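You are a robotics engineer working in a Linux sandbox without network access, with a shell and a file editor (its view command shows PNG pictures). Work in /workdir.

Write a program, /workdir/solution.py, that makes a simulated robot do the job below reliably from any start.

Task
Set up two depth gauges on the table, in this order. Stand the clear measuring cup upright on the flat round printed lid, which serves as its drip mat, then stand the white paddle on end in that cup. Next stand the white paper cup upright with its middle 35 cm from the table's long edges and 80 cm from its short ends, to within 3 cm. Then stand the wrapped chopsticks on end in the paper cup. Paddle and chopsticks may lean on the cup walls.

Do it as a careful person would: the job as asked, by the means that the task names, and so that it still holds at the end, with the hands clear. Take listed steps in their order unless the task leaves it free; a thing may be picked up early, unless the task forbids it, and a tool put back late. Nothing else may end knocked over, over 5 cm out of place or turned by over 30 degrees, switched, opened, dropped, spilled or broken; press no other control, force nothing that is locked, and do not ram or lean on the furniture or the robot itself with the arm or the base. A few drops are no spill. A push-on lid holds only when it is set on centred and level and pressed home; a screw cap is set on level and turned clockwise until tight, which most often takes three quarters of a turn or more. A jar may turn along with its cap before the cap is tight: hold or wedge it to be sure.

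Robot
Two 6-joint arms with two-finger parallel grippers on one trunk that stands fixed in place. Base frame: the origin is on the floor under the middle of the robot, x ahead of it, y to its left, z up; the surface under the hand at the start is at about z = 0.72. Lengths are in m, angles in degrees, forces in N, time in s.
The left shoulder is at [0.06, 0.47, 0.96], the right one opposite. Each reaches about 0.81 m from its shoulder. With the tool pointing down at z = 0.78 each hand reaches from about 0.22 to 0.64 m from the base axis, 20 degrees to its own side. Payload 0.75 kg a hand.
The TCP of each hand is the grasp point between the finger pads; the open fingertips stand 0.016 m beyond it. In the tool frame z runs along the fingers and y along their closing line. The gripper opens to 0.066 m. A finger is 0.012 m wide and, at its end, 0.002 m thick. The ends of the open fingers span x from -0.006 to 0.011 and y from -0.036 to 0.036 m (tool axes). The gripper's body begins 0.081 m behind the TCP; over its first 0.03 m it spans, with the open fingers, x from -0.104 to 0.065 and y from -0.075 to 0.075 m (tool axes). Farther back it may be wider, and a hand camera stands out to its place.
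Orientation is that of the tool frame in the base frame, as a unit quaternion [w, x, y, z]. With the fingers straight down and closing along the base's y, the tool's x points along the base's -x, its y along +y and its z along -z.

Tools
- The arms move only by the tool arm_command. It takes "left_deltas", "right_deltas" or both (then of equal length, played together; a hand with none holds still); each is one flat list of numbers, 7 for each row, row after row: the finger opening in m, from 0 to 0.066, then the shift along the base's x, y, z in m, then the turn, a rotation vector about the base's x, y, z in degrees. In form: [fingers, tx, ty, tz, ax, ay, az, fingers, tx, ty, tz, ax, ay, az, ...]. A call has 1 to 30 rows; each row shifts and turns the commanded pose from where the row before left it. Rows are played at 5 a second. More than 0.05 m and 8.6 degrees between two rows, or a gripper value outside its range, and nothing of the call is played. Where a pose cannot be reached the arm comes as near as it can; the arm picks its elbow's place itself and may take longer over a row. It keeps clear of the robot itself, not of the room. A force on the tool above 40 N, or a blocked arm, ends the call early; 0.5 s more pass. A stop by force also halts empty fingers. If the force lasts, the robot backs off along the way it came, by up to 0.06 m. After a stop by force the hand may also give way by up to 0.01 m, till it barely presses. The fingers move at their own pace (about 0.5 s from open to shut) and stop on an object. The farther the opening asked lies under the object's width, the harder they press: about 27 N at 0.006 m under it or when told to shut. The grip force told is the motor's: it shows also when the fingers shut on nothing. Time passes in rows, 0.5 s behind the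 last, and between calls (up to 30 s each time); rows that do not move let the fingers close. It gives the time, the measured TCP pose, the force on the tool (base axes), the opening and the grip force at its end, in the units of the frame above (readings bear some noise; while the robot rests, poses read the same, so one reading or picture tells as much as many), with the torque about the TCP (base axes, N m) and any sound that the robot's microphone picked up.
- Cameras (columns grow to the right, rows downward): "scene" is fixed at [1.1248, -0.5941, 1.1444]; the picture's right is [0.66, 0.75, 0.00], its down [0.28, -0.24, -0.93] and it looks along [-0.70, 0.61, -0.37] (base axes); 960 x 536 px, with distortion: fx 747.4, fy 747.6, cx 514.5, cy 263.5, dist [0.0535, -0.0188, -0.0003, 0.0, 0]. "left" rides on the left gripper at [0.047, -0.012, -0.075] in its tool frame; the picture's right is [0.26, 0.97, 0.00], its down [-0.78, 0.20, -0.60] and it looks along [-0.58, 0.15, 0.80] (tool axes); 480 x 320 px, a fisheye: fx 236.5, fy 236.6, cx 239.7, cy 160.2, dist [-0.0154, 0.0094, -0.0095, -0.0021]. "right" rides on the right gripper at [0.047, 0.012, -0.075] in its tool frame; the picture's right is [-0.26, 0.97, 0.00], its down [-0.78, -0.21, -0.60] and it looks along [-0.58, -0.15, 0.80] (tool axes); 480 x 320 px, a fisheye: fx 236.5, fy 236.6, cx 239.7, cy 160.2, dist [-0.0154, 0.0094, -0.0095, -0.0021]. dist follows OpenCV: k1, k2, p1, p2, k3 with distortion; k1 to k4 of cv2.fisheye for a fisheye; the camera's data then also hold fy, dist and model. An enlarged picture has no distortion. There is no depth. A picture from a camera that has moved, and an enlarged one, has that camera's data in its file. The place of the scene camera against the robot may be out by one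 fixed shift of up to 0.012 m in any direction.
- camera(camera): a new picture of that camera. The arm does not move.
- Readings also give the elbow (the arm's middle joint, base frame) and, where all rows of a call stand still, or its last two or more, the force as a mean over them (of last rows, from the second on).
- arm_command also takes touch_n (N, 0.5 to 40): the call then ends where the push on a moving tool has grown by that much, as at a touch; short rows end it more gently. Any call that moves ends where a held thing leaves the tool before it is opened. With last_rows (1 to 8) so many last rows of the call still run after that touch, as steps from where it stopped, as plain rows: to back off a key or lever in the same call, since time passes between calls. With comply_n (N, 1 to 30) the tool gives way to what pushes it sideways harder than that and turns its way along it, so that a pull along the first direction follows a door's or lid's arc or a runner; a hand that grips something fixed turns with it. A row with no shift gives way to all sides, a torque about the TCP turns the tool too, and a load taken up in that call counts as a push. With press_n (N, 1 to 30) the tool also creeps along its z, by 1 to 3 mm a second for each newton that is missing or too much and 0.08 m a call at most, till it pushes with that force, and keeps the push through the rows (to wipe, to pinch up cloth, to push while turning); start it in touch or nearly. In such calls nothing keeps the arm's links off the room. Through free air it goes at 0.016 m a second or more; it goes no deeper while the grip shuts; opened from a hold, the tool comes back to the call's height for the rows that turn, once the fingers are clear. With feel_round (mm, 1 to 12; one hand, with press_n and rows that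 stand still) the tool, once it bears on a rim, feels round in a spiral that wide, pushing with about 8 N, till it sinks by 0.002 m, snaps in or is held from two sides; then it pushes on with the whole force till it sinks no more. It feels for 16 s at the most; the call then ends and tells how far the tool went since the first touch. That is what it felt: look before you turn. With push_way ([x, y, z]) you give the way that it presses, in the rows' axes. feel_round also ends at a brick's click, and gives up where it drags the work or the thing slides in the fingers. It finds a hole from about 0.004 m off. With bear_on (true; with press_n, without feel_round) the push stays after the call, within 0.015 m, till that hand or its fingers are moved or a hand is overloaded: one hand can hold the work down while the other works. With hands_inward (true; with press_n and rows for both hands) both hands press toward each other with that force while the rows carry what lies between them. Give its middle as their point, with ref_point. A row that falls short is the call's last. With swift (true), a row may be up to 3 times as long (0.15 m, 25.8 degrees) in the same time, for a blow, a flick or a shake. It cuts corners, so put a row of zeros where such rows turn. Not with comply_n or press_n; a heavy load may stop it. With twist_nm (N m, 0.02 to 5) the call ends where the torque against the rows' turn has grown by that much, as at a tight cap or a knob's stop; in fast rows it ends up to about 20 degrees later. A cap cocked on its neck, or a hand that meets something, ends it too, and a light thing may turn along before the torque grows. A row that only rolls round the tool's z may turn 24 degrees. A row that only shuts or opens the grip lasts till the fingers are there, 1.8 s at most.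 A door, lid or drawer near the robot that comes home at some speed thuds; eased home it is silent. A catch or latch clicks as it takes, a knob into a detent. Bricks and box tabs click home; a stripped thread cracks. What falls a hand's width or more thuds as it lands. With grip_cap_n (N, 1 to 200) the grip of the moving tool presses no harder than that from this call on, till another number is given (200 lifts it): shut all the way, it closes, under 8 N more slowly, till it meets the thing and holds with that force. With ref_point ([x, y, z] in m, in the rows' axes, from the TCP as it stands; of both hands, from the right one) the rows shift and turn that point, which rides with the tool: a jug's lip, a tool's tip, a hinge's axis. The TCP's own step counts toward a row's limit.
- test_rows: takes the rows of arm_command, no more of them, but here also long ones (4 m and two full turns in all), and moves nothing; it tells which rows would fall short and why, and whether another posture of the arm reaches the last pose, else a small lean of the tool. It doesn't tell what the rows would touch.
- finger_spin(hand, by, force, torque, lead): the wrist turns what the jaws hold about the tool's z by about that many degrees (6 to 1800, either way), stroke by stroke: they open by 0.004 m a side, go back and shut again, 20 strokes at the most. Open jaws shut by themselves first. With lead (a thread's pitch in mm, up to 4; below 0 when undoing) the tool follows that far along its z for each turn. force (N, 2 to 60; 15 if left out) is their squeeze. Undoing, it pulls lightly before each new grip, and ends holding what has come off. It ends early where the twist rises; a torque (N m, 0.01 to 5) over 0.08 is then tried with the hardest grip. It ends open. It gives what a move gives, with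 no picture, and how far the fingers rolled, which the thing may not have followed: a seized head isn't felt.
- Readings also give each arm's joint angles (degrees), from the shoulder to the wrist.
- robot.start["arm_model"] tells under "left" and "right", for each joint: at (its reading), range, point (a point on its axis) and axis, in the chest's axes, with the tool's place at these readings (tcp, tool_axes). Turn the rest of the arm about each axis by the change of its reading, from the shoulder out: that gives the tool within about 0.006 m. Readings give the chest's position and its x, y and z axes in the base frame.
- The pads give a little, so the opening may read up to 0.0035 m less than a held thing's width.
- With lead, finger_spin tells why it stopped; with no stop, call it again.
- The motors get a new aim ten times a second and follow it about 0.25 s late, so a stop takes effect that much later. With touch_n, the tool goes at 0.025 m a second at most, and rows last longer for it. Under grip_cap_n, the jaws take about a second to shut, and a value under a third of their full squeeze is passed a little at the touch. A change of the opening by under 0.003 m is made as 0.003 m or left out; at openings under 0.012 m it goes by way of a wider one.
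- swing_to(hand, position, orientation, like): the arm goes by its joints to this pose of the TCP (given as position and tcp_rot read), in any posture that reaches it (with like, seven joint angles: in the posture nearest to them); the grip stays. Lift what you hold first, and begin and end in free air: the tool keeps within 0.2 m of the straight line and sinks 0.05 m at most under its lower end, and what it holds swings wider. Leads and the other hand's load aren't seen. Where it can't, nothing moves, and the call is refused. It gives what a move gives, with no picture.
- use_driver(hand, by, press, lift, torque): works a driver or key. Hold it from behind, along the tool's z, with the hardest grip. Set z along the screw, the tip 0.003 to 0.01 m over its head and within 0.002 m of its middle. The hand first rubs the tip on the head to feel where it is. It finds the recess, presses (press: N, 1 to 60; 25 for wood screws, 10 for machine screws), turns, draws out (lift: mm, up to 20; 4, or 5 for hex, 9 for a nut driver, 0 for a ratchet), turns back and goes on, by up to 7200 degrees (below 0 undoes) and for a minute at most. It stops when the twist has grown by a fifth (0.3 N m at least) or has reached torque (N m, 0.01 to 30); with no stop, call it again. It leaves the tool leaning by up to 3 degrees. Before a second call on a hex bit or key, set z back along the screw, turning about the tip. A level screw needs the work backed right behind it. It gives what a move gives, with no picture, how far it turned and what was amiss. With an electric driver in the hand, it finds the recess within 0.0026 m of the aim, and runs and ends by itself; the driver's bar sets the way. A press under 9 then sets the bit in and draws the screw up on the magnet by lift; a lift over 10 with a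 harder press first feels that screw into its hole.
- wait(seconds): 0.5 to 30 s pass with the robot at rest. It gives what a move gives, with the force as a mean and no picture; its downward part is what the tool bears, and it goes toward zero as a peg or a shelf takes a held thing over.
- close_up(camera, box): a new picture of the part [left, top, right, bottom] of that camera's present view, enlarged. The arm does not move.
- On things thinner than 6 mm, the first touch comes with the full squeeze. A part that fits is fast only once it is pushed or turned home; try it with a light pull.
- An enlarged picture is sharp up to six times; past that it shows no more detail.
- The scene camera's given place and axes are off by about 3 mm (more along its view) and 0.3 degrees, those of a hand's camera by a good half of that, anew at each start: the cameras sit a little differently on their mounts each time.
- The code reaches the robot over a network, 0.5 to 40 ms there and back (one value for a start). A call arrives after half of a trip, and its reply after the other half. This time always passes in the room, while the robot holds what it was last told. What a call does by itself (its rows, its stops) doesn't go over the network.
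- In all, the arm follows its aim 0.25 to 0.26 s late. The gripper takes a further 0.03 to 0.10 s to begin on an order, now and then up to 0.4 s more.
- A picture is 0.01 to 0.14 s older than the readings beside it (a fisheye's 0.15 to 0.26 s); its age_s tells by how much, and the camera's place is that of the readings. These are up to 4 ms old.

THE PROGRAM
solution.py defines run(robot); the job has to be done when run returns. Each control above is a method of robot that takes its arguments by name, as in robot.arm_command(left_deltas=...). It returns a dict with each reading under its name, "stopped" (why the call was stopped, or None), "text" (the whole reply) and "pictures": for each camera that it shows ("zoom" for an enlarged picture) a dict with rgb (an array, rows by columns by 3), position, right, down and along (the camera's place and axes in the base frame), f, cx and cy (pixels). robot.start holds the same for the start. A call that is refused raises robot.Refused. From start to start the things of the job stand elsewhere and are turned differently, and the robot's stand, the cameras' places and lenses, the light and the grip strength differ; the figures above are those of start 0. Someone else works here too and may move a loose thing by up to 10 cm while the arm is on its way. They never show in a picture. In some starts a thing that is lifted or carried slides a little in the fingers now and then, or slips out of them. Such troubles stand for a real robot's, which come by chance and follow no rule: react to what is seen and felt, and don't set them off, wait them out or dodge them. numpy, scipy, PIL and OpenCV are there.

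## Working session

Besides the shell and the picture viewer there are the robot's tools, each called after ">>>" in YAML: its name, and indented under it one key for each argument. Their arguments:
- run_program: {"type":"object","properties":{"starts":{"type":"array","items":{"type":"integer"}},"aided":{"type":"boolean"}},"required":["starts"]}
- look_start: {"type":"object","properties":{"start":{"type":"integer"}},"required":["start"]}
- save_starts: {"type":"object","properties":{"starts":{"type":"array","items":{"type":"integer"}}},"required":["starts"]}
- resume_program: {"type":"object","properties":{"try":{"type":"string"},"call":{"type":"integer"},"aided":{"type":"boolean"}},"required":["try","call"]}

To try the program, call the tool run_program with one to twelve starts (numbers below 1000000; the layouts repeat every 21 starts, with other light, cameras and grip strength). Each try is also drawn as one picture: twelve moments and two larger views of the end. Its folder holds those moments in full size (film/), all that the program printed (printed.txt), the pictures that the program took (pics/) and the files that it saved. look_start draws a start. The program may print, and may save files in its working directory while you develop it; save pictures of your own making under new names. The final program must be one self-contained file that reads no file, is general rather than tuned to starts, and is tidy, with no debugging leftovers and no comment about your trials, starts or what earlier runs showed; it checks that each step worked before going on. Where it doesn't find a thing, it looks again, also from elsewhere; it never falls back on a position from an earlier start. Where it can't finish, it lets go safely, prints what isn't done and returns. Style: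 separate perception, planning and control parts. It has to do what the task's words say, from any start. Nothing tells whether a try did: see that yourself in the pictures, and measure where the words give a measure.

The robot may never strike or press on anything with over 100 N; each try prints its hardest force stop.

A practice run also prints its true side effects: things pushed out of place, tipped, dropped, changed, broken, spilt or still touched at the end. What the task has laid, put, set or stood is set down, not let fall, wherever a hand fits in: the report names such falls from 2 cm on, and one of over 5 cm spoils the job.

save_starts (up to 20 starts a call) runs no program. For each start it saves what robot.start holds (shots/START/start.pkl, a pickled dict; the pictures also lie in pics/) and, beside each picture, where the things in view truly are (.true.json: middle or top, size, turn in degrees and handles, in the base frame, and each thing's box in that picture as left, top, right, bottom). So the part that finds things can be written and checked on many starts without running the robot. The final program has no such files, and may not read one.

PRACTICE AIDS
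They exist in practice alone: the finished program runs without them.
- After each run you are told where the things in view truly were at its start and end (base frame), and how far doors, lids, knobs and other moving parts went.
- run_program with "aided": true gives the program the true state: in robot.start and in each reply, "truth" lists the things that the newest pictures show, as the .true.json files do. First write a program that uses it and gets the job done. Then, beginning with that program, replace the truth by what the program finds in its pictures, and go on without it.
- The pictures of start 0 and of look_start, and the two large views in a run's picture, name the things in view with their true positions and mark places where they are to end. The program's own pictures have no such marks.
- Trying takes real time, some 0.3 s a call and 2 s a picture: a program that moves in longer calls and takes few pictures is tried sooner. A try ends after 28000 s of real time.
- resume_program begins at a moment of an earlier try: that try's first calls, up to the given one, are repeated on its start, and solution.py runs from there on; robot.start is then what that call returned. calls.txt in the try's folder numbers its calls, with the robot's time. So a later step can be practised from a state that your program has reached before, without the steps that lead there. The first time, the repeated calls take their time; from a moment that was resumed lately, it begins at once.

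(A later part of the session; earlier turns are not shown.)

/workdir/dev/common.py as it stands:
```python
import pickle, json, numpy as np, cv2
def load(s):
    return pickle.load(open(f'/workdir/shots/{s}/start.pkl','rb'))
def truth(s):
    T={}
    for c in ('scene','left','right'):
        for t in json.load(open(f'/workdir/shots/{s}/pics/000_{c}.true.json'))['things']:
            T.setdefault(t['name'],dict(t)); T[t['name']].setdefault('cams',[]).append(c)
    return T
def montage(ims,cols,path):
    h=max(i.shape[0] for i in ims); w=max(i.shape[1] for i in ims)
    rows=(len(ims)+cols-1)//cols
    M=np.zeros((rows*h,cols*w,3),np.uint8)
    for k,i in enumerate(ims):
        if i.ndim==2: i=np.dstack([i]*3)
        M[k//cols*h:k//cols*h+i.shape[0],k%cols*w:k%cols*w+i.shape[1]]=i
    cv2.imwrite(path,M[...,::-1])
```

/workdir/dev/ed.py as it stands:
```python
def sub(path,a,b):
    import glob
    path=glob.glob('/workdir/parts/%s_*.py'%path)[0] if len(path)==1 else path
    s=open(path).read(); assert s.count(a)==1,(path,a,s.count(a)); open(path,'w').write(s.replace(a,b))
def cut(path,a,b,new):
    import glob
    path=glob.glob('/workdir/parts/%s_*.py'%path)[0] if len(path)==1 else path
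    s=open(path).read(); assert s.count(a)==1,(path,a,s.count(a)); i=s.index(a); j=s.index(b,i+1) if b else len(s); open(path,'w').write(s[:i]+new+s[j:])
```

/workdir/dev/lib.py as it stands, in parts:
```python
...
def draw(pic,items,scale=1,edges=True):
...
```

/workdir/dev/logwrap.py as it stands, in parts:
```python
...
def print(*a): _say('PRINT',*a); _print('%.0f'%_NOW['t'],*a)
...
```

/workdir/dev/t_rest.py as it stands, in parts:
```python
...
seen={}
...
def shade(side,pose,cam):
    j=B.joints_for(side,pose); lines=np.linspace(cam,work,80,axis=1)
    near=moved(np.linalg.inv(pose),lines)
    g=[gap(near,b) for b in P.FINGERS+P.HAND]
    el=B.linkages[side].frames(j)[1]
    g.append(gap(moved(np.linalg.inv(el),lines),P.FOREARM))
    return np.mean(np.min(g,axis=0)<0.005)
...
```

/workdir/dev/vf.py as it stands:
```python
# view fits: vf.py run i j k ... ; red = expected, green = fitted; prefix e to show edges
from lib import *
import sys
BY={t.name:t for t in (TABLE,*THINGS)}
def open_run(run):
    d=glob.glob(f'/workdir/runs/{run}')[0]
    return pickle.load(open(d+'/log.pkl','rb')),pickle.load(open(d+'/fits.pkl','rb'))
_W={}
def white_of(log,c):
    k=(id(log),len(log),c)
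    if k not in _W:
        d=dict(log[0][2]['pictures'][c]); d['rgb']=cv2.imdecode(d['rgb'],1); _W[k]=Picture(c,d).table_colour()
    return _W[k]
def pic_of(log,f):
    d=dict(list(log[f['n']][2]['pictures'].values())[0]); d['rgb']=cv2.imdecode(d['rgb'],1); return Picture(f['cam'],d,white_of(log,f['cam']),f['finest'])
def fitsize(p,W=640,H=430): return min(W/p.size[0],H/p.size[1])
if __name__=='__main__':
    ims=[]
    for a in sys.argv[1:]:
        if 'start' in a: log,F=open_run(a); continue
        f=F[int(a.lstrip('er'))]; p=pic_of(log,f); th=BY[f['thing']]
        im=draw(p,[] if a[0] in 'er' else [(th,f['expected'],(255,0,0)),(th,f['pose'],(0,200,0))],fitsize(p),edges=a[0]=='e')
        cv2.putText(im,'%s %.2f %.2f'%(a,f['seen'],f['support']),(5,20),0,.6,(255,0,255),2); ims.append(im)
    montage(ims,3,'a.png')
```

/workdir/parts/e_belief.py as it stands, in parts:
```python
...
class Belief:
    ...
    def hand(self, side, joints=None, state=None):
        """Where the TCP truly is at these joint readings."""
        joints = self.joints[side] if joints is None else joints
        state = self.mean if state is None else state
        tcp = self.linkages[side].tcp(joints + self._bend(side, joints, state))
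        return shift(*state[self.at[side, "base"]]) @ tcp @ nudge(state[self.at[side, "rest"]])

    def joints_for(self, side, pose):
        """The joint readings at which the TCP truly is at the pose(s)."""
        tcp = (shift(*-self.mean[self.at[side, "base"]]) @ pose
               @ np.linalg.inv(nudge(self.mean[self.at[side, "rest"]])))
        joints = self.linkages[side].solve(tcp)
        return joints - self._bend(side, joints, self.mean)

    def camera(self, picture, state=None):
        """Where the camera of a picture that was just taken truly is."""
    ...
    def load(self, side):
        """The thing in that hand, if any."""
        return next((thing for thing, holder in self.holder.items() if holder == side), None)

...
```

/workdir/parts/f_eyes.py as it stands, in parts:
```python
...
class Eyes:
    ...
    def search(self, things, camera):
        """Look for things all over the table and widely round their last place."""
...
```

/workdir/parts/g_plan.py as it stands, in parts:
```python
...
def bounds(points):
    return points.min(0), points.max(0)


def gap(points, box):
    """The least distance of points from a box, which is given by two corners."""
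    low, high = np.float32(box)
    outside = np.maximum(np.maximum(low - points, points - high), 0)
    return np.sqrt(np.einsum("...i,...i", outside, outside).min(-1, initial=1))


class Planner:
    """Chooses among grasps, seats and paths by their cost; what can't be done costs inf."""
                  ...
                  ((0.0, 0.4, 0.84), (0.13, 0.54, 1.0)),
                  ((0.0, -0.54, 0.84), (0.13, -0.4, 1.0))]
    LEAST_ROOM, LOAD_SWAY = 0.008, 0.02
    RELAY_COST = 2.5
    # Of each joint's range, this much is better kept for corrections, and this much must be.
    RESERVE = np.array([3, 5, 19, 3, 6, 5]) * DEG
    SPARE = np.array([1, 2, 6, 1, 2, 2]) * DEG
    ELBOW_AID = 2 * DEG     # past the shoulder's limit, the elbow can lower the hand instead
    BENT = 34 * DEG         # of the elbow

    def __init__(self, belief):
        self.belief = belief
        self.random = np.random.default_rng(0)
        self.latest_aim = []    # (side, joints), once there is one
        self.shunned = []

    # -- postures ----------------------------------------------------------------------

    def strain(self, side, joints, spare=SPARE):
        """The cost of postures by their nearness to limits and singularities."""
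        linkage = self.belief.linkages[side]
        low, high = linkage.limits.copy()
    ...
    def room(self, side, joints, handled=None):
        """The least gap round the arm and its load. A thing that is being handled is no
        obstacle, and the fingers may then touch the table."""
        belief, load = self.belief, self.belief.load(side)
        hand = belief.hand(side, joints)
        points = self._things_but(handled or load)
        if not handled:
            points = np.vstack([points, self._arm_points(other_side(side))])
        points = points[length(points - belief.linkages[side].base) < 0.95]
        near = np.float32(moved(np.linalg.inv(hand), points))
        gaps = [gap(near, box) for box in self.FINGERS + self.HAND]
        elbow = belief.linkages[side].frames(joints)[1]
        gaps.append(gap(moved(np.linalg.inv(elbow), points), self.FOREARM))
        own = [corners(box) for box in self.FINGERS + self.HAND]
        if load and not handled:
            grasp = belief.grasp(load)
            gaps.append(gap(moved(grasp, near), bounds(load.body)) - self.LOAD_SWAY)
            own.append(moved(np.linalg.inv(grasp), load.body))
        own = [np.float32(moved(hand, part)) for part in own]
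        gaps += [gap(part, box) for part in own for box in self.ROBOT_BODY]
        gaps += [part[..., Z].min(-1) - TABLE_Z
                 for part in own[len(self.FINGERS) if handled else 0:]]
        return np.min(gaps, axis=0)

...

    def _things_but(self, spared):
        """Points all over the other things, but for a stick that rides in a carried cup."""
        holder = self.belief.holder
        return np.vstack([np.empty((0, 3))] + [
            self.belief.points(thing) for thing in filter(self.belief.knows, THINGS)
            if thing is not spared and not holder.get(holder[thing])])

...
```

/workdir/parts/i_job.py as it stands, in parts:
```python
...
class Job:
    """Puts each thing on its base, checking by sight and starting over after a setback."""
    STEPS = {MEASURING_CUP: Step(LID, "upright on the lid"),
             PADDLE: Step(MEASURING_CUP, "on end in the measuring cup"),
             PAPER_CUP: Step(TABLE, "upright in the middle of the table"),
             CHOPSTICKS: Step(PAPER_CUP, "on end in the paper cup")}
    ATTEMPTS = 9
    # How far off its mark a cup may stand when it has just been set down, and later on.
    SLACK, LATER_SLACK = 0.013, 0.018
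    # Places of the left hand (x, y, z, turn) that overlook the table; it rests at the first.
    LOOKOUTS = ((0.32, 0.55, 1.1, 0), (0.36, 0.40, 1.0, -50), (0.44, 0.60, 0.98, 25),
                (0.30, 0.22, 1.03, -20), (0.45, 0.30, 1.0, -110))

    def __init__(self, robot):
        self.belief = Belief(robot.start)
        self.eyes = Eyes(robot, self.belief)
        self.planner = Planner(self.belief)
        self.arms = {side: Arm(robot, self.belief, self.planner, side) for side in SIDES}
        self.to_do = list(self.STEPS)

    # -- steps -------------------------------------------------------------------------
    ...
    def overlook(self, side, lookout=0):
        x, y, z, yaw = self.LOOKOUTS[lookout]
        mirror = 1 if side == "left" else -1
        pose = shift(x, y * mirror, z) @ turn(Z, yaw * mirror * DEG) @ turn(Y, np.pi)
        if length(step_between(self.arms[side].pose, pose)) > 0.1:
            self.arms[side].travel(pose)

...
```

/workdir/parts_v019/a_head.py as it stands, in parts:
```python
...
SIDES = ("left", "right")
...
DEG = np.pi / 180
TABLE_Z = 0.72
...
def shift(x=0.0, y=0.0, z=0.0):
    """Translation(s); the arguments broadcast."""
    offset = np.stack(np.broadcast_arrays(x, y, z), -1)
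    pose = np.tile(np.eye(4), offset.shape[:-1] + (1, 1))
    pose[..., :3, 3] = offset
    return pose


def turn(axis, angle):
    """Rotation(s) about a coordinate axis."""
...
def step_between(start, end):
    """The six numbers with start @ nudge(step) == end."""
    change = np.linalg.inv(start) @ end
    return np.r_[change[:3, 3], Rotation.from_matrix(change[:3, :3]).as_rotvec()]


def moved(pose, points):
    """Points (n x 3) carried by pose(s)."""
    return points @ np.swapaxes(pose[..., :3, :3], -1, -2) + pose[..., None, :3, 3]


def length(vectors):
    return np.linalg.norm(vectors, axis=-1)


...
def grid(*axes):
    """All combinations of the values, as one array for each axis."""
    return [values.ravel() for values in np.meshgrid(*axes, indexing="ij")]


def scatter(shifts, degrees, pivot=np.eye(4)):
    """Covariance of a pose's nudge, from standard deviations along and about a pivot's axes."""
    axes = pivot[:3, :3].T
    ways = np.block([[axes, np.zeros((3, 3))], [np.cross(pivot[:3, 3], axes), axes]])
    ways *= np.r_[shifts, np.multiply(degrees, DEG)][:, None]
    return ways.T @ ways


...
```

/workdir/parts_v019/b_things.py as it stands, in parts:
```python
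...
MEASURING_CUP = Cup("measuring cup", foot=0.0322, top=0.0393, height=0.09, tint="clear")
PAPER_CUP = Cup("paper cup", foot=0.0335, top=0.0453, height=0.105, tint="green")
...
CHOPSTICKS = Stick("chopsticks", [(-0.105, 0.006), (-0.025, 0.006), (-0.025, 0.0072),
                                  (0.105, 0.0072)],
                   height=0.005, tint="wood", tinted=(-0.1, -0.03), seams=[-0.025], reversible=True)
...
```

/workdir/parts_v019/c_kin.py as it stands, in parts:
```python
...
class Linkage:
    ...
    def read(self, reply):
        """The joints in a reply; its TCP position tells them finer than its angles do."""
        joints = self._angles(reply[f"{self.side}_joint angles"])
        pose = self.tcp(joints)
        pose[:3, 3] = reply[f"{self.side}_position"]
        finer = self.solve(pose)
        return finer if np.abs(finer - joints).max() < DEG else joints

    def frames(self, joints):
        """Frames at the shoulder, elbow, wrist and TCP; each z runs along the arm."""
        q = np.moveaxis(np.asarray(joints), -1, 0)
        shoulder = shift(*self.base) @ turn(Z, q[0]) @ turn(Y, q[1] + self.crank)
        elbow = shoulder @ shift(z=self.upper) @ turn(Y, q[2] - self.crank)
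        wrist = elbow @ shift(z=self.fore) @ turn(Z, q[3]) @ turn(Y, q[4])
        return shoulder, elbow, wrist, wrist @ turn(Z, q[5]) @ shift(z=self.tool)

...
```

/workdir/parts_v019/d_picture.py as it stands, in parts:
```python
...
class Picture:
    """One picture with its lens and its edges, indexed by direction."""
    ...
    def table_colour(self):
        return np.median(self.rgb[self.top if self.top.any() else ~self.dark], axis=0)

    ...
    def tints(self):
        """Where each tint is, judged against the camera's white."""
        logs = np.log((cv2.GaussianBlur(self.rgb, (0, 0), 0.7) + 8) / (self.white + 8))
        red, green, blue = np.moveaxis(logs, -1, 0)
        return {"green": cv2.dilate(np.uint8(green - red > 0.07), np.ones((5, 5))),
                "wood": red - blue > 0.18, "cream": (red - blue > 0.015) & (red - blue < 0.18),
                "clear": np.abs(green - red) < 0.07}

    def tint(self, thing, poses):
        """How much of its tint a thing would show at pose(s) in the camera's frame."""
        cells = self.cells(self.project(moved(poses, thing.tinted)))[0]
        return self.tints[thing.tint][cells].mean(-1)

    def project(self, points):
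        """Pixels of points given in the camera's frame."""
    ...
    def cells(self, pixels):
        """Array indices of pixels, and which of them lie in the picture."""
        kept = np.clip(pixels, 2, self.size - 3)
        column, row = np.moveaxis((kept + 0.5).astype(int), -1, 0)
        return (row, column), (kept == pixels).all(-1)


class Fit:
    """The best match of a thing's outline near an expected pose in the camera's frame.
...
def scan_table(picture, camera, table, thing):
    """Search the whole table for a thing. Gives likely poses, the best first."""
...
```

View /workdir/dev/a.png

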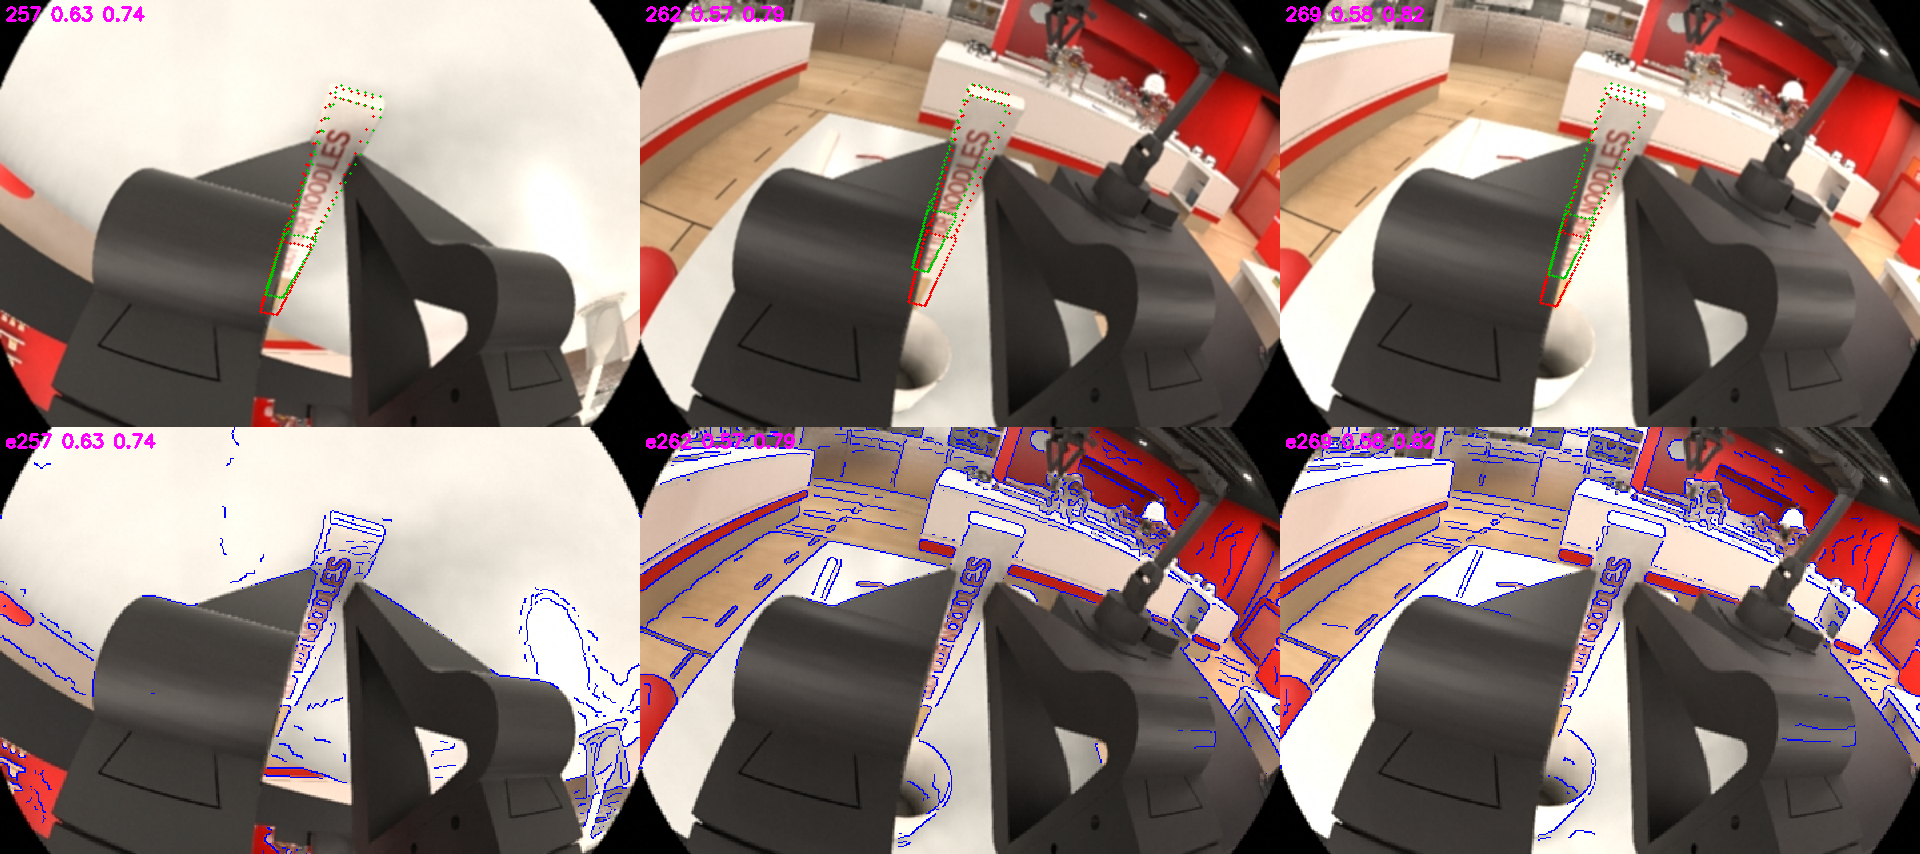

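```bash
cd /workdir/dev; cat > t_rev.py <<'E'
import glob,re,pickle,json,numpy as np,os
for d in sorted(glob.glob('/workdir/runs/0[1-9]*_start*')):
    if not os.path.exists(d+'/trace.txt') or int(os.path.basename(d)[:3])<13: continue
    L=open(d+'/trace.txt').read().split('\n')
    try: log=pickle.load(open(d+'/log.pkl','rb'))
    except Exception: continue
    out=[];T=None;worst=0;cupt=0;wp=0
    truths={};cur={}
    for i,(n,k,r) in enumerate(log):
        for t in r.get('truth',[]): cur[t['name']]=t
        truths[i]=dict(cur)
    for l in L:
        m=re.search(r'#(\d+) +fit(\d+) (\w\w) (chopst|paddle).* OK at \[(\S+) (\S+) (\S+)\] yaw (\S+) elev (\S+) err \[(\S+) (\S+) (\S+)\] tilt (\S+)/(\d+)',l)
        if not m: continue
        t=truths[int(m[1])].get('wrapped chopsticks')
        if m[4]=='chopst' and t['tilt']==0: out.append('R' if abs((float(m[8])-t['yaw']+180)%360-180)>90 else '.')
        if int(m[14])>30:
            e=abs(float(m[13])-int(m[14]))
            if m[4]=='chopst': worst=max(worst,e)
            else: wp=max(wp,e)
    for i,c in truths.items():
        for s,cup in (('wrapped chopsticks','paper cup'),('mixing paddle','measuring cup')):
            if s in c and cup in c and c[s]['tilt']>30: cupt=max(cupt,c[cup]['tilt'])
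    if out and ('R' in out or worst>4 or cupt>1 or wp>4): print(os.path.basename(d),''.join(out),'chop %.0f paddle %.0f cup tilt %d'%(worst,wp,cupt))
    elif out: print(end='+')
E
python3 t_rev.py; grep chopst ../runs/037_start416/trace.txt | head -20 | cut -c1-170
```

```text
+++015_start120 ........... chop 1 paddle 1 cup tilt 27
015_start121 ..................... chop 4 paddle 0 cup tilt 0
+++++016_start123 ......................................... chop 9 paddle 0 cup tilt 2
++++++++++++++++019_start139 .............. chop 9 paddle 1 cup tilt 0
++++++++++++++++++++034_start317 .................... chop 9 paddle 1 cup tilt 0
++++037_start416 RRRRRRRRRRRRRRRRRRRRRR chop 9 paddle 0 cup tilt 4
  22.8 #21    fit13 sz chopst seen 0.81 sup 0.76 sur 1 tint 0.75 [3 3 1 0 0 -2] OK at [0.376 0.223 0.722] yaw -137 elev 0.0 err [-0.6 -1.9 0.5] tilt 0.0/0
  22.8 #21 SEARCH scene ['paper cup', 'lid', 'measuring cup', 'paddle', 'chopsticks'] missing ['measuring cup', 'lid', 'paper cup'] 5.8s
  44.2 #40 TODO ['measuring cup', 'paddle', 'paper cup', 'chopsticks']
  94.8 #77    fit72 sw chopst seen 0.73 sup 0.72 sur 0 tint 0.83 [-0 -2 -0 -0 -0 2] LOOSE OK at [0.373 0.228 0.722] yaw -135 elev 0.0 err [-4.1 3.2 -0.0] tilt 0.0/0
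 110.7 #87 TODO ['paddle', 'paper cup', 'chopsticks']
 119.9 #90    fit87 lw chopst seen 0.38 sup 0.88 sur 3 tint 0.00 [-2 11 -3 0 -0 -0] OK at [0.376 0.223 0.720] yaw -135 elev 0.0 err [-1.1 -1.7 -2.4] tilt 0.0/0
 127.9 #99    fit100 sw chopst seen 1.00 sup 0.88 sur 0 tint 0.83 [-0 -0 -0 0 -0 0] OK at [0.376 0.223 0.720] yaw -135 elev 0.0 err [-1.1 -1.6 -2.5] tilt 0.0/0
 127.9 #100    fit102 lw chopst seen 1.00 sup 0.86 sur 0 tint 0.83 [-3 -4 0 0 -0 -0] OK at [0.376 0.224 0.720] yaw -135 elev 0.0 err [-1.2 -0.7 -2.3] tilt 0.0/0
 127.9 #111 TODO ['paddle', 'paper cup', 'chopsticks']
 146.2 #113    fit118 lw chopst seen 0.62 sup 0.87 sur 1 tint 0.00 [7 -4 0 -0 0 -0] OK at [0.375 0.224 0.719] yaw -135 elev 0.0 err [-2.5 -0.7 -2.5] tilt 0.0/0
 149.6 #116    fit122 lw chopst seen 0.47 sup 0.94 sur 0 tint 0.17 [3 -2 -0 0 0 -0] OK at [0.374 0.225 0.720] yaw -135 elev 0.0 err [-2.8 -0.4 -1.8] tilt 0.0/0
 161.2 #125    fit126 lw chopst seen 0.19 sup 0.83 sur 0 tint 0.25 [-0 -2 0 -0 0 -1]
 170.8 #129    fit132 lw chopst seen 0.35 sup 0.68 sur 0 tint 0.00 [-1 -2 -1 0 -0 -0] OK at [0.374 0.225 0.720] yaw -135 elev 0.0 err [-3.2 -0.1 -1.7] tilt 0.0/0
 174.9 #132    fit138 lw chopst seen 0.33 sup 0.69 sur 0 tint 0.00 [0 0 0 -0 0 0] OK at [0.374 0.225 0.720] yaw -135 elev 0.0 err [-3.0 -0.1 -1.7] tilt 0.0/0
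 192.8 #145    fit144 lw chopst seen 0.35 sup 0.68 sur 0 tint 0.00 [-0 -2 -1 0 0 1] OK at [0.374 0.225 0.720] yaw -135 elev 0.0 err [-3.1 -0.2 -1.9] tilt 0.0/0
 192.8 #146    fit150 sw chopst seen 1.00 sup 0.86 sur 0 tint 0.83 [-0 0 -0 0 -0 0] OK at [0.374 0.225 0.721] yaw -135 elev 0.0 err [-3.0 -0.1 -1.1] tilt 0.0/0
 192.8 #146 TODO ['paddle', 'paper cup', 'chopsticks']
 206.5 #149    fit153 rw chopst seen 0.25 sup 0.91 sur 0 tint 0.00 [-4 1 0 -0 -0 1]
 210.0 #152    fit157 rw chopst seen 0.26 sup 0.95 sur 0 tint 0.00 [6 1 1 -0 0 1]
 221.5 #161    fit161 rw chopst seen 0.00 sup 0.00 sur 0 tint 0.00 [0 0 0 0 0 0]
```

```bash
cd /workdir/dev; for r in 016_start123 019_start139 034_start317; do echo $r; grep -E 'chopst.*tilt [0-9.]+/([4-9][0-9]|1[0-9][0-9])' ../runs/$r/trace.txt | cut -c1-175; done; cat > t_wood.py <<'E'
from vf import *
rows=[]
for d in sorted(glob.glob('/workdir/runs/0[1-9]*_start*')):
    r=os.path.basename(d)
    if int(r[:3]) not in (17,18,19,22,34,37) or not os.path.exists(d+'/fits.pkl'): continue
    log,F=open_run(r); n={}
    for f in F:
        if f['thing']=='chopsticks' and f['ok'] and f['seen']>.95 and not f['held']:
            k=(f['cam']=='scene',np.isfinite(f['finest']))
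            if n.get(k): continue
            n[k]=1; p=pic_of(log,f)
            logs=np.log((cv2.GaussianBlur(p.rgb,(0,0),.7)+8)/(p.white+8)); o=[]
            for a in ((0,180) if '416' not in r else (180,0)):
                v=logs[p.cells(p.project(moved(f['pose']@turn(Z,a*DEG),CHOPSTICKS.tinted)))[0]]
                o.append(np.c_[v[:,0]-v[:,2],v[:,1]-v[:,2]])
            rows.append((k,np.array(o)))
pickle.dump(rows,open('/tmp/wood.pkl','wb'))
np.set_printoptions(precision=2)
for k in sorted({r[0] for r in rows}):
    A=np.array([r[1] for r in rows if r[0]==k]); print('scene,zoom',k,len(A))
    for name,test in (('rb>.18',lambda a:a[...,0]>.18),('gb>.1',lambda a:a[...,1]>.1),('rb>.18&gb>.4rb',lambda a:(a[...,0]>.18)&(a[...,1]>.4*a[...,0]))):
        t=test(A).mean(-1); print('  ',name,'wood',np.percentile(t[:,0],[0,10,50]),'wrapper',np.percentile(t[:,1],[50,90,100]))
    print('   gb/rb wood',np.percentile(A[:,0,:,1]/A[:,0,:,0],[2,10,50]),'wrapper',np.percentile((A[:,1,:,1]/A[:,1,:,0])[A[:,1,:,0]>.18],[50,90,98]))
E
python3 t_wood.py
```

```text
016_start123
 601.1 #383    fit438 lw chopst seen 0.63 sup 0.83 sur 1 tint 1.00 [8 0 8 -0 4 -0] OK at [0.504 0.040 0.947] yaw 81 elev 72.0 err [1.1 4.8 6.0] tilt 107.9/108
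 601.1 #384    fit440 sw chopst seen 0.75 sup 0.66 sur 5 tint 0.83 [-2 2 -2 -0 2 0] OK at [0.507 0.042 0.947] yaw 80 elev 73.0 err [3.9 6.7 6.2] tilt 106.9/108
 604.5 #386    fit445 lw chopst seen 0.55 sup 0.96 sur 1 tint 1.00 [-6 -1 -1 0 -2 0] OK at [0.502 0.028 0.937] yaw 86 elev 63.0 err [2.4 3.7 0.8] tilt 117.0/116
 604.5 #387    fit447 sw chopst seen 0.59 sup 0.83 sur 7 tint 0.08 [7 -4 -13 -1 -8 3] LOOSE OK at [0.498 0.021 0.949] yaw 79 elev 54.8 err [-2.5 -3.5 12.9] tilt 125.2/116
 620.6 #404    fit478 rz chopst seen 0.34 sup 1.00 sur 3 tint 0.08 [-1 -3 -6 -9 3 -3] INCUP at [0.507 0.023 0.814] yaw 96 elev 56.3 err [-1.5 2.2 1.4] tilt 123.7/124
 630.1 #411    fit494 rz chopst seen 0.34 sup 1.00 sur 2 tint 0.08 [-1 1 -5 -18 2 2] INCUP at [0.507 0.023 0.814] yaw 96 elev 56.3 err [-1.6 2.2 1.4] tilt 123.7/124
 630.1 #411 END chopsticks at [0.507 0.023 0.814] yaw 96 elev 56.3 err [-1.6 2.2 1.4] tilt 123.7/124
019_start139
 272.0 #180    fit207 lw chopst seen 0.57 sup 0.79 sur 0 tint 1.00 [1 -0 0 0 -1 -0] OK at [0.452 -0.033 0.977] yaw 94 elev -61.6 err [5.0 -0.6 -2.9] tilt 61.6/62
 272.0 #181    fit209 sw chopst seen 0.98 sup 0.77 sur 0 tint 0.83 [-2 1 -0 -0 -1 1] OK at [0.451 -0.032 0.979] yaw 94 elev -60.9 err [4.1 0.1 -0.5] tilt 60.9/62
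 275.9 #183    fit214 lw chopst seen 0.54 sup 0.83 sur 1 tint 0.92 [-0 -0 10 0 -8 -0] OK at [0.449 -0.019 0.943] yaw 89 elev -57.4 err [4.7 9.0 2.8] tilt 57.4/66
 275.9 #184    fit216 sw chopst seen 0.92 sup 0.77 sur 0 tint 0.83 [-2 -0 -9 0 6 -0] LOOSE OK at [0.449 -0.027 0.940] yaw 89 elev -63.5 err [4.8 0.8 -0.3] tilt 63.5/66
 290.4 #193    fit228 lw chopst seen 0.52 sup 0.84 sur 1 tint 1.00 [1 -2 1 2 1 1] INCUP at [0.447 -0.028 0.813] yaw 90 elev -56.3 err [5.0 0.5 0.2] tilt 123.7/57
 290.4 #194    fit233 sw chopst seen 0.48 sup 0.85 sur 3 tint 1.00 [0 0 0 31 0 -0] INCUP at [0.447 -0.028 0.813] yaw 90 elev -56.3 err [5.0 0.6 0.2] tilt 123.7/57
 297.6 #196    fit238 sw chopst seen 0.47 sup 0.85 sur 2 tint 1.00 [0 -0 1 22 0 1] INCUP at [0.447 -0.028 0.813] yaw 90 elev -56.3 err [5.0 0.6 0.2] tilt 123.7/57
 297.6 #196 END chopsticks at [0.447 -0.028 0.813] yaw 90 elev -56.3 err [5.0 0.6 0.2] tilt 123.7/57
034_start317
 246.4 #168    fit161 lw chopst seen 0.69 sup 0.79 sur 1 tint 1.00 [1 0 1 -0 -1 0] OK at [0.457 -0.073 0.974] yaw 85 elev 64.3 err [1.6 -0.1 5.4] tilt 115.6/113
 246.4 #169    fit163 sw chopst seen 1.00 sup 0.92 sur 3 tint 1.00 [-3 2 3 1 2 1] OK at [0.456 -0.072 0.969] yaw 83 elev 65.2 err [1.1 1.5 -0.4] tilt 114.6/113
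 253.6 #173    fit168 lw chopst seen 0.78 sup 0.74 sur 5 tint 0.00 [4 -5 -12 -1 -8 3] LOOSE OK at [0.449 -0.080 0.948] yaw 84 elev 56.5 err [-3.3 -8.3 7.2] tilt 123.4/114
 253.6 #174    fit170 sw chopst seen 0.92 sup 0.94 sur 4 tint 1.00 [-2 4 15 1 10 -2] LOOSE OK at [0.453 -0.070 0.940] yaw 89 elev 65.5 err [1.4 1.9 -1.4] tilt 114.5/114
 273.1 #188    fit187 sw chopst seen 0.37 sup 1.00 sur 0 tint 0.00 [-2 -1 -0 3 1 -2] INCUP at [0.453 -0.070 0.813] yaw 89 elev 56.3 err [3.2 -2.2 0.1] tilt 123.7/124
 281.2 #190    fit192 sw chopst seen 0.37 sup 1.00 sur 0 tint 0.00 [-2 -1 -1 3 1 -2] INCUP at [0.453 -0.070 0.813] yaw 89 elev 56.3 err [3.1 -2.2 0.2] tilt 123.7/124
 281.2 #190 END chopsticks at [0.453 -0.070 0.813] yaw 89 elev 56.3 err [3.1 -2.2 0.2] tilt 123.7/124
scene,zoom (False, np.False_) 28
   rb>.18 wood [ 0.83  0.97  1.00] wrapper [ 0.67  0.83  0.83]
   gb>.1 wood [ 0.83  1.00  1.00] wrapper [ 0.00  0.00  0.00]
   rb>.18&gb>.4rb wood [ 0.83  0.97  1.00] wrapper [ 0.00  0.00  0.00]
   gb/rb wood [ 0.53  0.55  0.60] wrapper [ 0.11  0.15  0.29]
scene,zoom (False, np.True_) 2
   rb>.18 wood [ 1.00  1.00  1.00] wrapper [ 0.50  0.77  0.83]
   gb>.1 wood [ 1.00  1.00  1.00] wrapper [ 0.00  0.00  0.00]
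   rb>.18&gb>.4rb wood [ 1.00  1.00  1.00] wrapper [ 0.00  0.00  0.00]
   gb/rb wood [ 0.64  0.64  0.67] wrapper [ 0.17  0.20  0.20]
scene,zoom (True, np.False_) 32
   rb>.18 wood [ 0.92  1.00  1.00] wrapper [ 0.00  0.75  0.83]
   gb>.1 wood [ 0.75  1.00  1.00] wrapper [ 0.00  0.00  0.00]
   rb>.18&gb>.4rb wood [ 0.92  1.00  1.00] wrapper [ 0.00  0.00  0.00]
   gb/rb wood [ 0.54  0.56  0.60] wrapper [ 0.15  0.19  0.22]
scene,zoom (True, np.True_) 30
   rb>.18 wood [ 1.00  1.00  1.00] wrapper [ 0.50  0.76  0.83]
   gb>.1 wood [ 1.00  1.00  1.00] wrapper [ 0.00  0.00  0.00]
   rb>.18&gb>.4rb wood [ 1.00  1.00  1.00] wrapper [ 0.00  0.00  0.00]
   gb/rb wood [ 0.57  0.58  0.61] wrapper [ 0.11  0.15  0.17]
```

```bash
cd /workdir/dev; sed -i '/^C=\[/,$d' t_rest.py; cat >> t_rest.py <<'E'
C=[(0.32,0.55,1.1,0),(0.48,0.6,1.08,0),(0.22,0.68,1.1,0),(0.26,0.62,1.1,0),(0.52,0.66,1.06,0)]
def pose(side,c):
    m=1 if side=='left' else -1
    return shift(c[0],c[1]*m,c[2])@turn(Z,c[3]*m*DEG)@turn(Y,np.pi)
for c in C:
    j=B.joints_for('left',pose('left',c)); print(c,j/DEG,P.strain('left',j),P.room('left',j))
cams=np.array([c*[1,np.sign(c[1]),1] for c in seen.values()])
rng=np.random.default_rng(0); rows=[]
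for i in range(500):
    c=cams[rng.integers(len(cams))]; r=length(c[:2]-[.45,0]); a=rng.uniform(75,125)*DEG
    cam=np.array([.45+r*np.cos(a),r*np.sin(a),c[2]])
    rows.append([shade('left',pose('left',c),cam) for c in C]+list(cam))
A=np.array(rows)*100
for S in ([0],[0,1],[0,2],[0,3],[0,1,2],[0,1,3],[0,2,4],[0,3,4]):
    m=A[:,S].min(1); print(S,np.percentile(m,[50,80,90,97,100]),A[m.argmax()])
E
python3 t_rest.py
```

```text
(0.32, 0.55, 1.1, 0) [ 17.1 -16.1  99.4  -0.0  96.7  17.1] 0.27397180510567987 0.1968247890472412
(0.48, 0.6, 1.08, 0) [17.2 16.8 63.6 -0.0 99.6 17.2] 0.4687983629986868 0.32442256808280945
(0.22, 0.68, 1.1, 0) [ 52.7 -17.6 100.8  -0.0  96.8  52.7] 0.32058313251253445 0.16026228666305542
(0.26, 0.62, 1.1, 0) [ 36.9 -20.2 103.0  -0.0  97.2  36.9] 0.314850123807836 0.15389606356620789
(0.52, 0.66, 1.06, 0) [ 22.4  31.4  44.2  -0.0 104.4  22.4] 1.7592051095325683 0.3240000009536743
[0] [  0.0   3.6  16.7  39.3  95.2] [  95.2   33.3  100.0  100.0   88.1   26.2   67.7  126.2]
[0, 1] [  0.0   0.0   2.4  10.7  50.0] [  79.8   50.0   59.5   92.9   81.0   27.8   74.5  131.3]
[0, 2] [  0.0   1.2  13.2  32.2  95.2] [  95.2   33.3  100.0  100.0   88.1   26.2   67.7  126.2]
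[0, 3] [  0.0   1.2  13.1  32.1  95.2] [  95.2   33.3  100.0  100.0   88.1   26.2   67.7  126.2]
[0, 1, 2] [  0.0   0.0   0.0   2.4  50.0] [  79.8   50.0   59.5   92.9   81.0   27.8   74.5  131.3]
[0, 1, 3] [  0.0   0.0   0.0   6.1  50.0] [  79.8   50.0   59.5   92.9   81.0   27.8   74.5  131.3]
[0, 2, 4] [  0.0   0.0   1.2  19.0  88.1] [  95.2   33.3  100.0  100.0   88.1   26.2   67.7  126.2]
[0, 3, 4] [  0.0   0.0   3.6  19.1  88.1] [  95.2   33.3  100.0  100.0   88.1   26.2   67.7  126.2]
```

```bash
cd /workdir/dev; sed -i 's/^C=.*/C=[(0.32,0.55,1.1,0),(0.48,0.6,1.08,0),(0.22,0.68,1.1,0),(0.26,0.62,0.98,0),(0.48,0.55,1.12,0)]/; s/^for S in .*/for S in ([0,1],[0,1,2],[0,1,3],[0,4],[0,3,4]):/' t_rest.py; python3 t_rest.py; cat ed.py
```

```text
(0.32, 0.55, 1.1, 0) [ 17.1 -16.1  99.4  -0.0  96.7  17.1] 0.27397180510567987 0.1968247890472412
(0.48, 0.6, 1.08, 0) [17.2 16.8 63.6 -0.0 99.6 17.2] 0.4687983629986868 0.32442256808280945
(0.22, 0.68, 1.1, 0) [ 52.7 -17.6 100.8  -0.0  96.8  52.7] 0.32058313251253445 0.16026228666305542
(0.26, 0.62, 0.98, 0) [ 36.9 -18.4 124.6  -0.0  73.8  36.9] 0.032511140467139585 0.08529357612133026
(0.48, 0.55, 1.12, 0) [ 10.8  16.2  56.7  -0.0 107.1  10.8] 1.622824617462832 0.3453259766101837
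[0, 1] [  0.0   0.0   2.4  10.7  50.0] [  79.8   50.0   59.5   27.4   10.7   27.8   74.5  131.3]
[0, 1, 2] [  0.0   0.0   0.0   2.4  50.0] [  79.8   50.0   59.5   27.4   10.7   27.8   74.5  131.3]
[0, 1, 3] [  0.0   0.0   1.2   8.4  47.6] [  47.6   50.0  100.0  100.0   23.8   19.5   65.5  126.2]
[0, 4] [  0.0   0.0   0.0   4.8  40.5] [  46.4   58.3    0.0    3.6   40.5   40.0   70.1  126.2]
[0, 3, 4] [  0.0   0.0   0.0   3.6  23.8] [  47.6   50.0  100.0  100.0   23.8   19.5   65.5  126.2]
def sub(path,a,b):
    import glob
    path=glob.glob('/workdir/parts/%s_*.py'%path)[0] if len(path)==1 else path
    s=open(path).read(); assert s.count(a)==1,(path,a,s.count(a)); open(path,'w').write(s.replace(a,b))
def cut(path,a,b,new):
    import glob
    path=glob.glob('/workdir/parts/%s_*.py'%path)[0] if len(path)==1 else path
    s=open(path).read(); assert s.count(a)==1,(path,a,s.count(a)); i=s.index(a); j=s.index(b,i+1) if b else len(s); open(path,'w').write(s[:i]+new+s[j:])
```

```bash
cd /workdir/dev; python3 - <<'E'
from ed import *
sub('d','''        return {"green": cv2.dilate(np.uint8(green - red > 0.07), np.ones((5, 5))),
                "wood": red - blue > 0.18, "cream": (red - blue > 0.015) & (red - blue < 0.18),
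                "clear": np.abs(green - red) < 0.07}''','''        warmth = red - blue
        return {"green": cv2.dilate(np.uint8(green - red > 0.07), np.ones((5, 5))),
                "wood": (warmth > 0.18) & (green - blue > 0.4 * warmth),
                "cream": (warmth > 0.015) & (warmth < 0.18),
                "clear": np.abs(green - red) < 0.07}''')
sub('g','''    BENT = 34 * DEG         # of the elbow
''','''    BENT = 34 * DEG         # of the elbow
    # Places of the left hand (x, y, z, turn) to rest at, and to overlook the table from.
    RESTS = ((0.32, 0.55, 1.1, 0), (0.47, 0.55, 1.1, 0), (0.26, 0.62, 0.98, 0))
    LOOKOUTS = ((0.36, 0.40, 1.0, -50), (0.44, 0.60, 0.98, 25),
                (0.30, 0.22, 1.03, -20), (0.45, 0.30, 1.0, -110))
''')
sub('g','''        near = np.float32(moved(np.linalg.inv(hand), points))
        gaps = [gap(near, box) for box in self.FINGERS + self.HAND]
        elbow = belief.linkages[side].frames(joints)[1]
        gaps.append(gap(moved(np.linalg.inv(elbow), points), self.FOREARM))
''','''        gaps = [self._arm_gap(side, joints, points)]
''')
sub('g','''            gaps.append(gap(moved(grasp, near), bounds(load.body)) - self.LOAD_SWAY)
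''','''            near = np.float32(moved(grasp @ np.linalg.inv(hand), points))
            gaps.append(gap(near, bounds(load.body)) - self.LOAD_SWAY)
''')
sub('g','''    def _things_but(self, spared):''','''    def lookouts(self, side):
        """Poses that overlook the table, beginning with the resting place that hides
        least from the scene camera."""
        mirror = 1 if side == "left" else -1
        x, y, z, yaw = np.transpose(self.RESTS + self.LOOKOUTS)
        poses = shift(x, y * mirror, z) @ turn(Z, yaw * mirror * DEG) @ turn(Y, np.pi)
        rests, others = np.split(poses, [len(self.RESTS)])
        work = np.transpose(grid(np.linspace(0.25, 0.75, 6), np.linspace(-0.45, 0.45, 7),
                                 [TABLE_Z, TABLE_Z + PAPER_CUP.height]))
        rays = np.linspace(self.belief.scene.pose[:3, 3], work, 80, axis=1)
        hidden = [np.mean(self._arm_gap(side, joints, rays) < 0.005)
                  for joints in self.belief.joints_for(side, rests)]
        return [rests[np.argmin(np.maximum(hidden, 0.04))], *others]

    def _arm_gap(self, side, joints, points):
        """The least distance of points from the hand and the forearm."""
        near = np.float32(moved(np.linalg.inv(self.belief.hand(side, joints)), points))
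        elbow = self.belief.linkages[side].frames(joints)[1]
        return np.min([gap(moved(np.linalg.inv(elbow), points), self.FOREARM)]
                      + [gap(near, box) for box in self.FINGERS + self.HAND], axis=0)

    def _things_but(self, spared):''')
cut('i','''    # Places of the left hand (x, y, z, turn)''','''
    def __init__(self, robot):''','')
sub('i','''        self.to_do = list(self.STEPS)
''','''        self.lookouts = {side: self.planner.lookouts(side) for side in SIDES}
        self.to_do = list(self.STEPS)
''')
cut('i','''        x, y, z, yaw = self.LOOKOUTS[lookout]''','''        if length(step_between(self.arms''','''        pose = self.lookouts[side][lookout]
''')
E
cd ..; cp parts/f_eyes.py /tmp/f_before.py; cp parts/i_job.py /tmp/i_before.py
cat > /tmp/shim_old.py <<'E'
Job.ATTEMPTS=2
Planner.RESTS=Planner.RESTS[:1]
E
cat dev/resume_shim.py >> /tmp/shim_old.py; dev/build.sh /tmp/shim_old.py
```

```text
1808 solution.py
```

>>> resume_program:
  try: "036_start416"
  call: 43
  aided: true

```text
start 416: the program ran to its end; ended at 396 s after 255 calls; force stops 0; side effects: none; picture: runs/038_start416/film.png
truly, at the start (base frame, m): measuring cup middle [0.521, -0.313, 0.765], turned 84.0 degrees; moulded cup lid middle [0.671, -0.176, 0.722], turned 143.0 degrees; mixing paddle middle [0.55, 0.126, 0.724], turned -103.0 degrees; beaker top [0.521, -0.313, 0.724], turned 84.0 degrees; paper cup middle [0.382, -0.306, 0.773], turned -161.0 degrees; first drawing table top [0.5, -0.05, 0.72], turned 180.0 degrees; wrapped chopsticks middle [0.377, 0.225, 0.722], turned 45.0 degrees; line cup top [0.382, -0.306, 0.724], turned -161.0 degrees; soup spoon middle [0.605, -0.585, 0.726], turned 180.0 degrees
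truly, at the end (base frame, m): measuring cup middle [0.672, -0.181, 0.77], turned 39.0 degrees; moulded cup lid middle [0.67, -0.176, 0.722], turned 143.0 degrees; mixing paddle middle [0.655, -0.214, 0.824], turned 62.0 degrees; paper cup middle [0.502, -0.049, 0.773], turned -79.0 degrees; first drawing table top [0.5, -0.05, 0.72], turned 180.0 degrees; wrapped chopsticks middle [0.5, -0.018, 0.813], turned 89.0 degrees; line cup top [0.502, -0.049, 0.724], turned -79.0 degrees
```

```bash
cd /workdir; grep -E 'measur|SEARCH|PLAN' runs/038_start416/trace.txt | head -40 | cut -c1-190; grep chopst runs/038_start416/trace.txt | head -3 | cut -c1-190
cd dev; cat > t_ghost.py <<'E'
from lib import *
import json
def load(n):
    d=json.load(open(f'/workdir/runs/036_start416/pics/{n}.json')); d['rgb']=cv2.imread(f'/workdir/runs/036_start416/pics/{n}.png')[...,::-1]; return d
w=Picture('right',load('000_right')).table_colour()
p=Picture('right',load('081_right'),w); z=Picture('right',load('083_zoom'),w,1400*.48)
for pose in scan_table(p,p.pose,shift(.5,-.05,.72),MEASURING_CUP):
    f=Fit(z,MEASURING_CUP,np.linalg.inv(z.pose)@pose,scatter([.007,.007,.004],[1,1,0]))
    print(pose[:3,3]*1000,f.seen,f.support,z.tint(MEASURING_CUP,f.pose))
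    if f.seen>.6: montage([draw(z,[(MEASURING_CUP,f.pose,(0,200,0))],2,edges=e) for e in (False,True)],2,'a.png')
E
python3 t_ghost.py
```

```text
  80.9 #19    fit11 sz measur seen 1.00 sup 0.37 sur 3 tint 1.00 [-3 -1 0 -1 1 0]
  80.9 #20    fit12 sz measur seen 0.81 sup 0.48 sur 6 tint 1.00 [-0 1 1 2 0 -0]
  80.9 #21    fit13 sz measur seen 0.83 sup 0.35 sur 4 tint 1.00 [-9 -0 2 -1 1 -0]
  80.9 #23 SEARCH scene ['paper cup', 'lid', 'measuring cup', 'paddle', 'chopsticks'] missing ['measuring cup', 'lid', 'paper cup'] 6.0s
  80.9 #26    fit18 lz measur seen 0.92 sup 0.23 sur 5 tint 1.00 [2 -14 2 -0 1 -0]
  80.9 #27    fit19 lz measur seen 0.95 sup 0.19 sur 11 tint 1.00 [-14 -13 3 2 0 0]
  80.9 #28    fit20 lz measur seen 0.60 sup 0.19 sur 5 tint 0.00 [-8 -11 3 0 0 0]
  80.9 #28 SEARCH left ['paper cup', 'lid', 'measuring cup'] missing ['measuring cup', 'lid', 'paper cup'] 2.4s
  80.9 #31    fit23 rz measur seen 0.67 sup 0.46 sur 0 tint 1.00 [-3 2 -0 -0 -0 -0]
  80.9 #32    fit24 rz measur seen 0.64 sup 0.51 sur 2 tint 1.00 [-6 2 2 -1 -0 0]
  80.9 #33    fit25 rz measur seen 0.67 sup 0.31 sur 9 tint 1.00 [10 -4 -6 -2 0 0]
  80.9 #33 SEARCH right ['paper cup', 'lid', 'measuring cup'] missing ['measuring cup', 'lid'] 2.2s
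  96.5 #36    fit27 lz measur seen 0.61 sup 0.23 sur 6 tint 0.88 [10 6 -6 1 0 -0]
  96.5 #37    fit28 lz measur seen 0.37 sup 0.08 sur 2 tint 1.00 [-8 1 3 0 -0 0]
  96.5 #38    fit29 lz measur seen 0.95 sup 0.04 sur 1 tint 1.00 [1 2 -1 1 0 0]
  96.5 #38 SEARCH left ['lid', 'measuring cup'] missing ['measuring cup', 'lid'] 1.8s
 102.5 #42    fit32 rz measur seen 1.00 sup 0.60 sur 2 tint 1.00 [-2 -1 0 -0 1 -0]
 102.5 #43    fit33 rz measur seen 0.45 sup 0.90 sur 2 tint 1.00 [3 -2 4 -0 0 -0]
 102.5 #44    fit34 rz measur seen 0.26 sup 0.26 sur 1 tint 0.75 [-0 -7 0 0 0 -0]
 102.5 #44 SEARCH right ['lid', 'measuring cup'] missing ['measuring cup'] 1.8s
 108.7 #47    fit36 lz measur seen 1.00 sup 0.88 sur 4 tint 1.00 [12 1 3 0 -0 -0] OK at [0.573 -0.354 0.766] err [-4.7 9.3 1.3] tilt 0.0/0
 108.7 #47 SEARCH left ['measuring cup'] missing [] 1.1s
 108.7 #47 TODO ['measuring cup', 'paddle', 'paper cup', 'chopsticks']
 108.7 #47 PLAN right measuring cup -> lid  hold [-0.027 -0.027 0.082] z [0.24 0.45 -0.86] skew [0 0 -0] cost 1.1 0.1s
 118.8 #50    fit40 rw measur seen 0.52 sup 0.95 sur 1 tint 1.00 [-6 -4 -0 0 -0 0] OK at [0.578 -0.357 0.766] err [-0.4 5.8 1.1] tilt 0.0/0
 118.8 #51    fit41 sw measur seen 0.04 sup 0.69 sur 0 tint 0.00 [0 -8 0 -0 0 0]
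 118.8 #52    fit42 sz measur seen 0.03 sup 0.79 sur 0 tint 0.12 [-0 1 0 0 0 -0]
 122.0 #54    fit46 rw measur seen 0.53 sup 0.80 sur 3 tint 1.00 [2 -1 -1 -0 0 -0] OK at [0.577 -0.357 0.766] err [-0.5 6.3 0.8] tilt 0.0/0
 122.0 #55    fit47 sw measur seen 0.04 sup 0.69 sur 0 tint 0.00 [0 -7 0 -0 0 0]
 122.0 #56    fit48 sz measur seen 0.03 sup 0.79 sur 0 tint 0.12 [-1 1 0 0 0 -0]
 129.0 #60    fit52 rw measur seen 0.63 sup 0.84 sur 2 tint 1.00 [3 -1 -1 -0 -3 1] OK at [0.573 -0.361 0.795] err [-2.7 8.2 -1.5] tilt 2.4/2
 129.0 #61    fit53 sw measur seen 0.07 sup 0.61 sur 5 tint 0.00 [5 3 -10 -0 -0 0]
 129.0 #62    fit54 sz measur seen 0.03 sup 0.65 sur 5 tint 0.00 [6 2 -10 -1 -0 -0]
 135.0 #64    fit56 rw measur seen 0.65 sup 0.88 sur 1 tint 1.00 [1 -2 1 -1 -1 0] OK at [0.668 -0.186 0.803] err [-0.2 6.6 1.2] tilt 2.5/3
 135.0 #66    fit59 sw measur seen 0.83 sup 0.74 sur 2 tint 1.00 [6 -2 3 1 1 -5] OK at [0.670 -0.192 0.800] err [1.6 0.5 -2.0] tilt 3.4/3
 138.6 #68    fit62 rw measur seen 0.65 sup 0.84 sur 1 tint 1.00 [-2 4 0 2 1 0] OK at [0.668 -0.174 0.789] err [-1.8 2.6 -0.8] tilt 1.4/1
 138.6 #70    fit65 sw measur seen 0.83 sup 0.68 sur 0 tint 1.00 [1 1 0 -0 0 -1] OK at [0.669 -0.175 0.789] err [-1.4 2.3 -0.8] tilt 1.4/1
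 152.4 #79    fit69 rw measur seen 0.45 sup 0.94 sur 1 tint 1.00 [-1 -0 1 0 0 0] OK at [0.671 -0.177 0.771] err [-2.0 1.3 1.0] tilt 0.0/0
 152.4 #81    fit73 sw measur seen 0.82 sup 0.83 sur 0 tint 1.00 [2 3 -0 0 0 0] OK at [0.671 -0.176 0.771] err [-2.3 2.3 1.0] tilt 0.0/0
 152.4 #83    fit80 rw measur seen 0.45 sup 0.95 sur 0 tint 1.00 [-0 -0 0 0 0 0] OK at [0.671 -0.175 0.771] err [-1.7 3.0 1.0] tilt 0.0/0
  80.9 #23    fit15 sz chopst seen 0.85 sup 0.86 sur 1 tint 0.50 [-0 0 1 -1 -0 0] OK at [0.376 0.224 0.723] yaw 45 elev 0.0 err [-1.4 -1.2 0.7] tilt 0.0/0
  80.9 #23 SEARCH scene ['paper cup', 'lid', 'measuring cup', 'paddle', 'chopsticks'] missing ['measuring cup', 'lid', 'paper cup'] 6.0s
 108.7 #47 TODO ['measuring cup', 'paddle', 'paper cup', 'chopsticks']
[ 603.8 -186.5  719.1] 0.9999999999999998 0.5720376663365507 1.0
[ 373.1 -287.9  711.3] 0.0 0.0 1.0
[ 747.8 -548.8  720.7] 0.0 0.0 1.0
[ 753.1 -563.6  714.4] 0.0 0.0 1.0
[ 382.7 -717.0  720.8] 0.0 0.0 1.0
```

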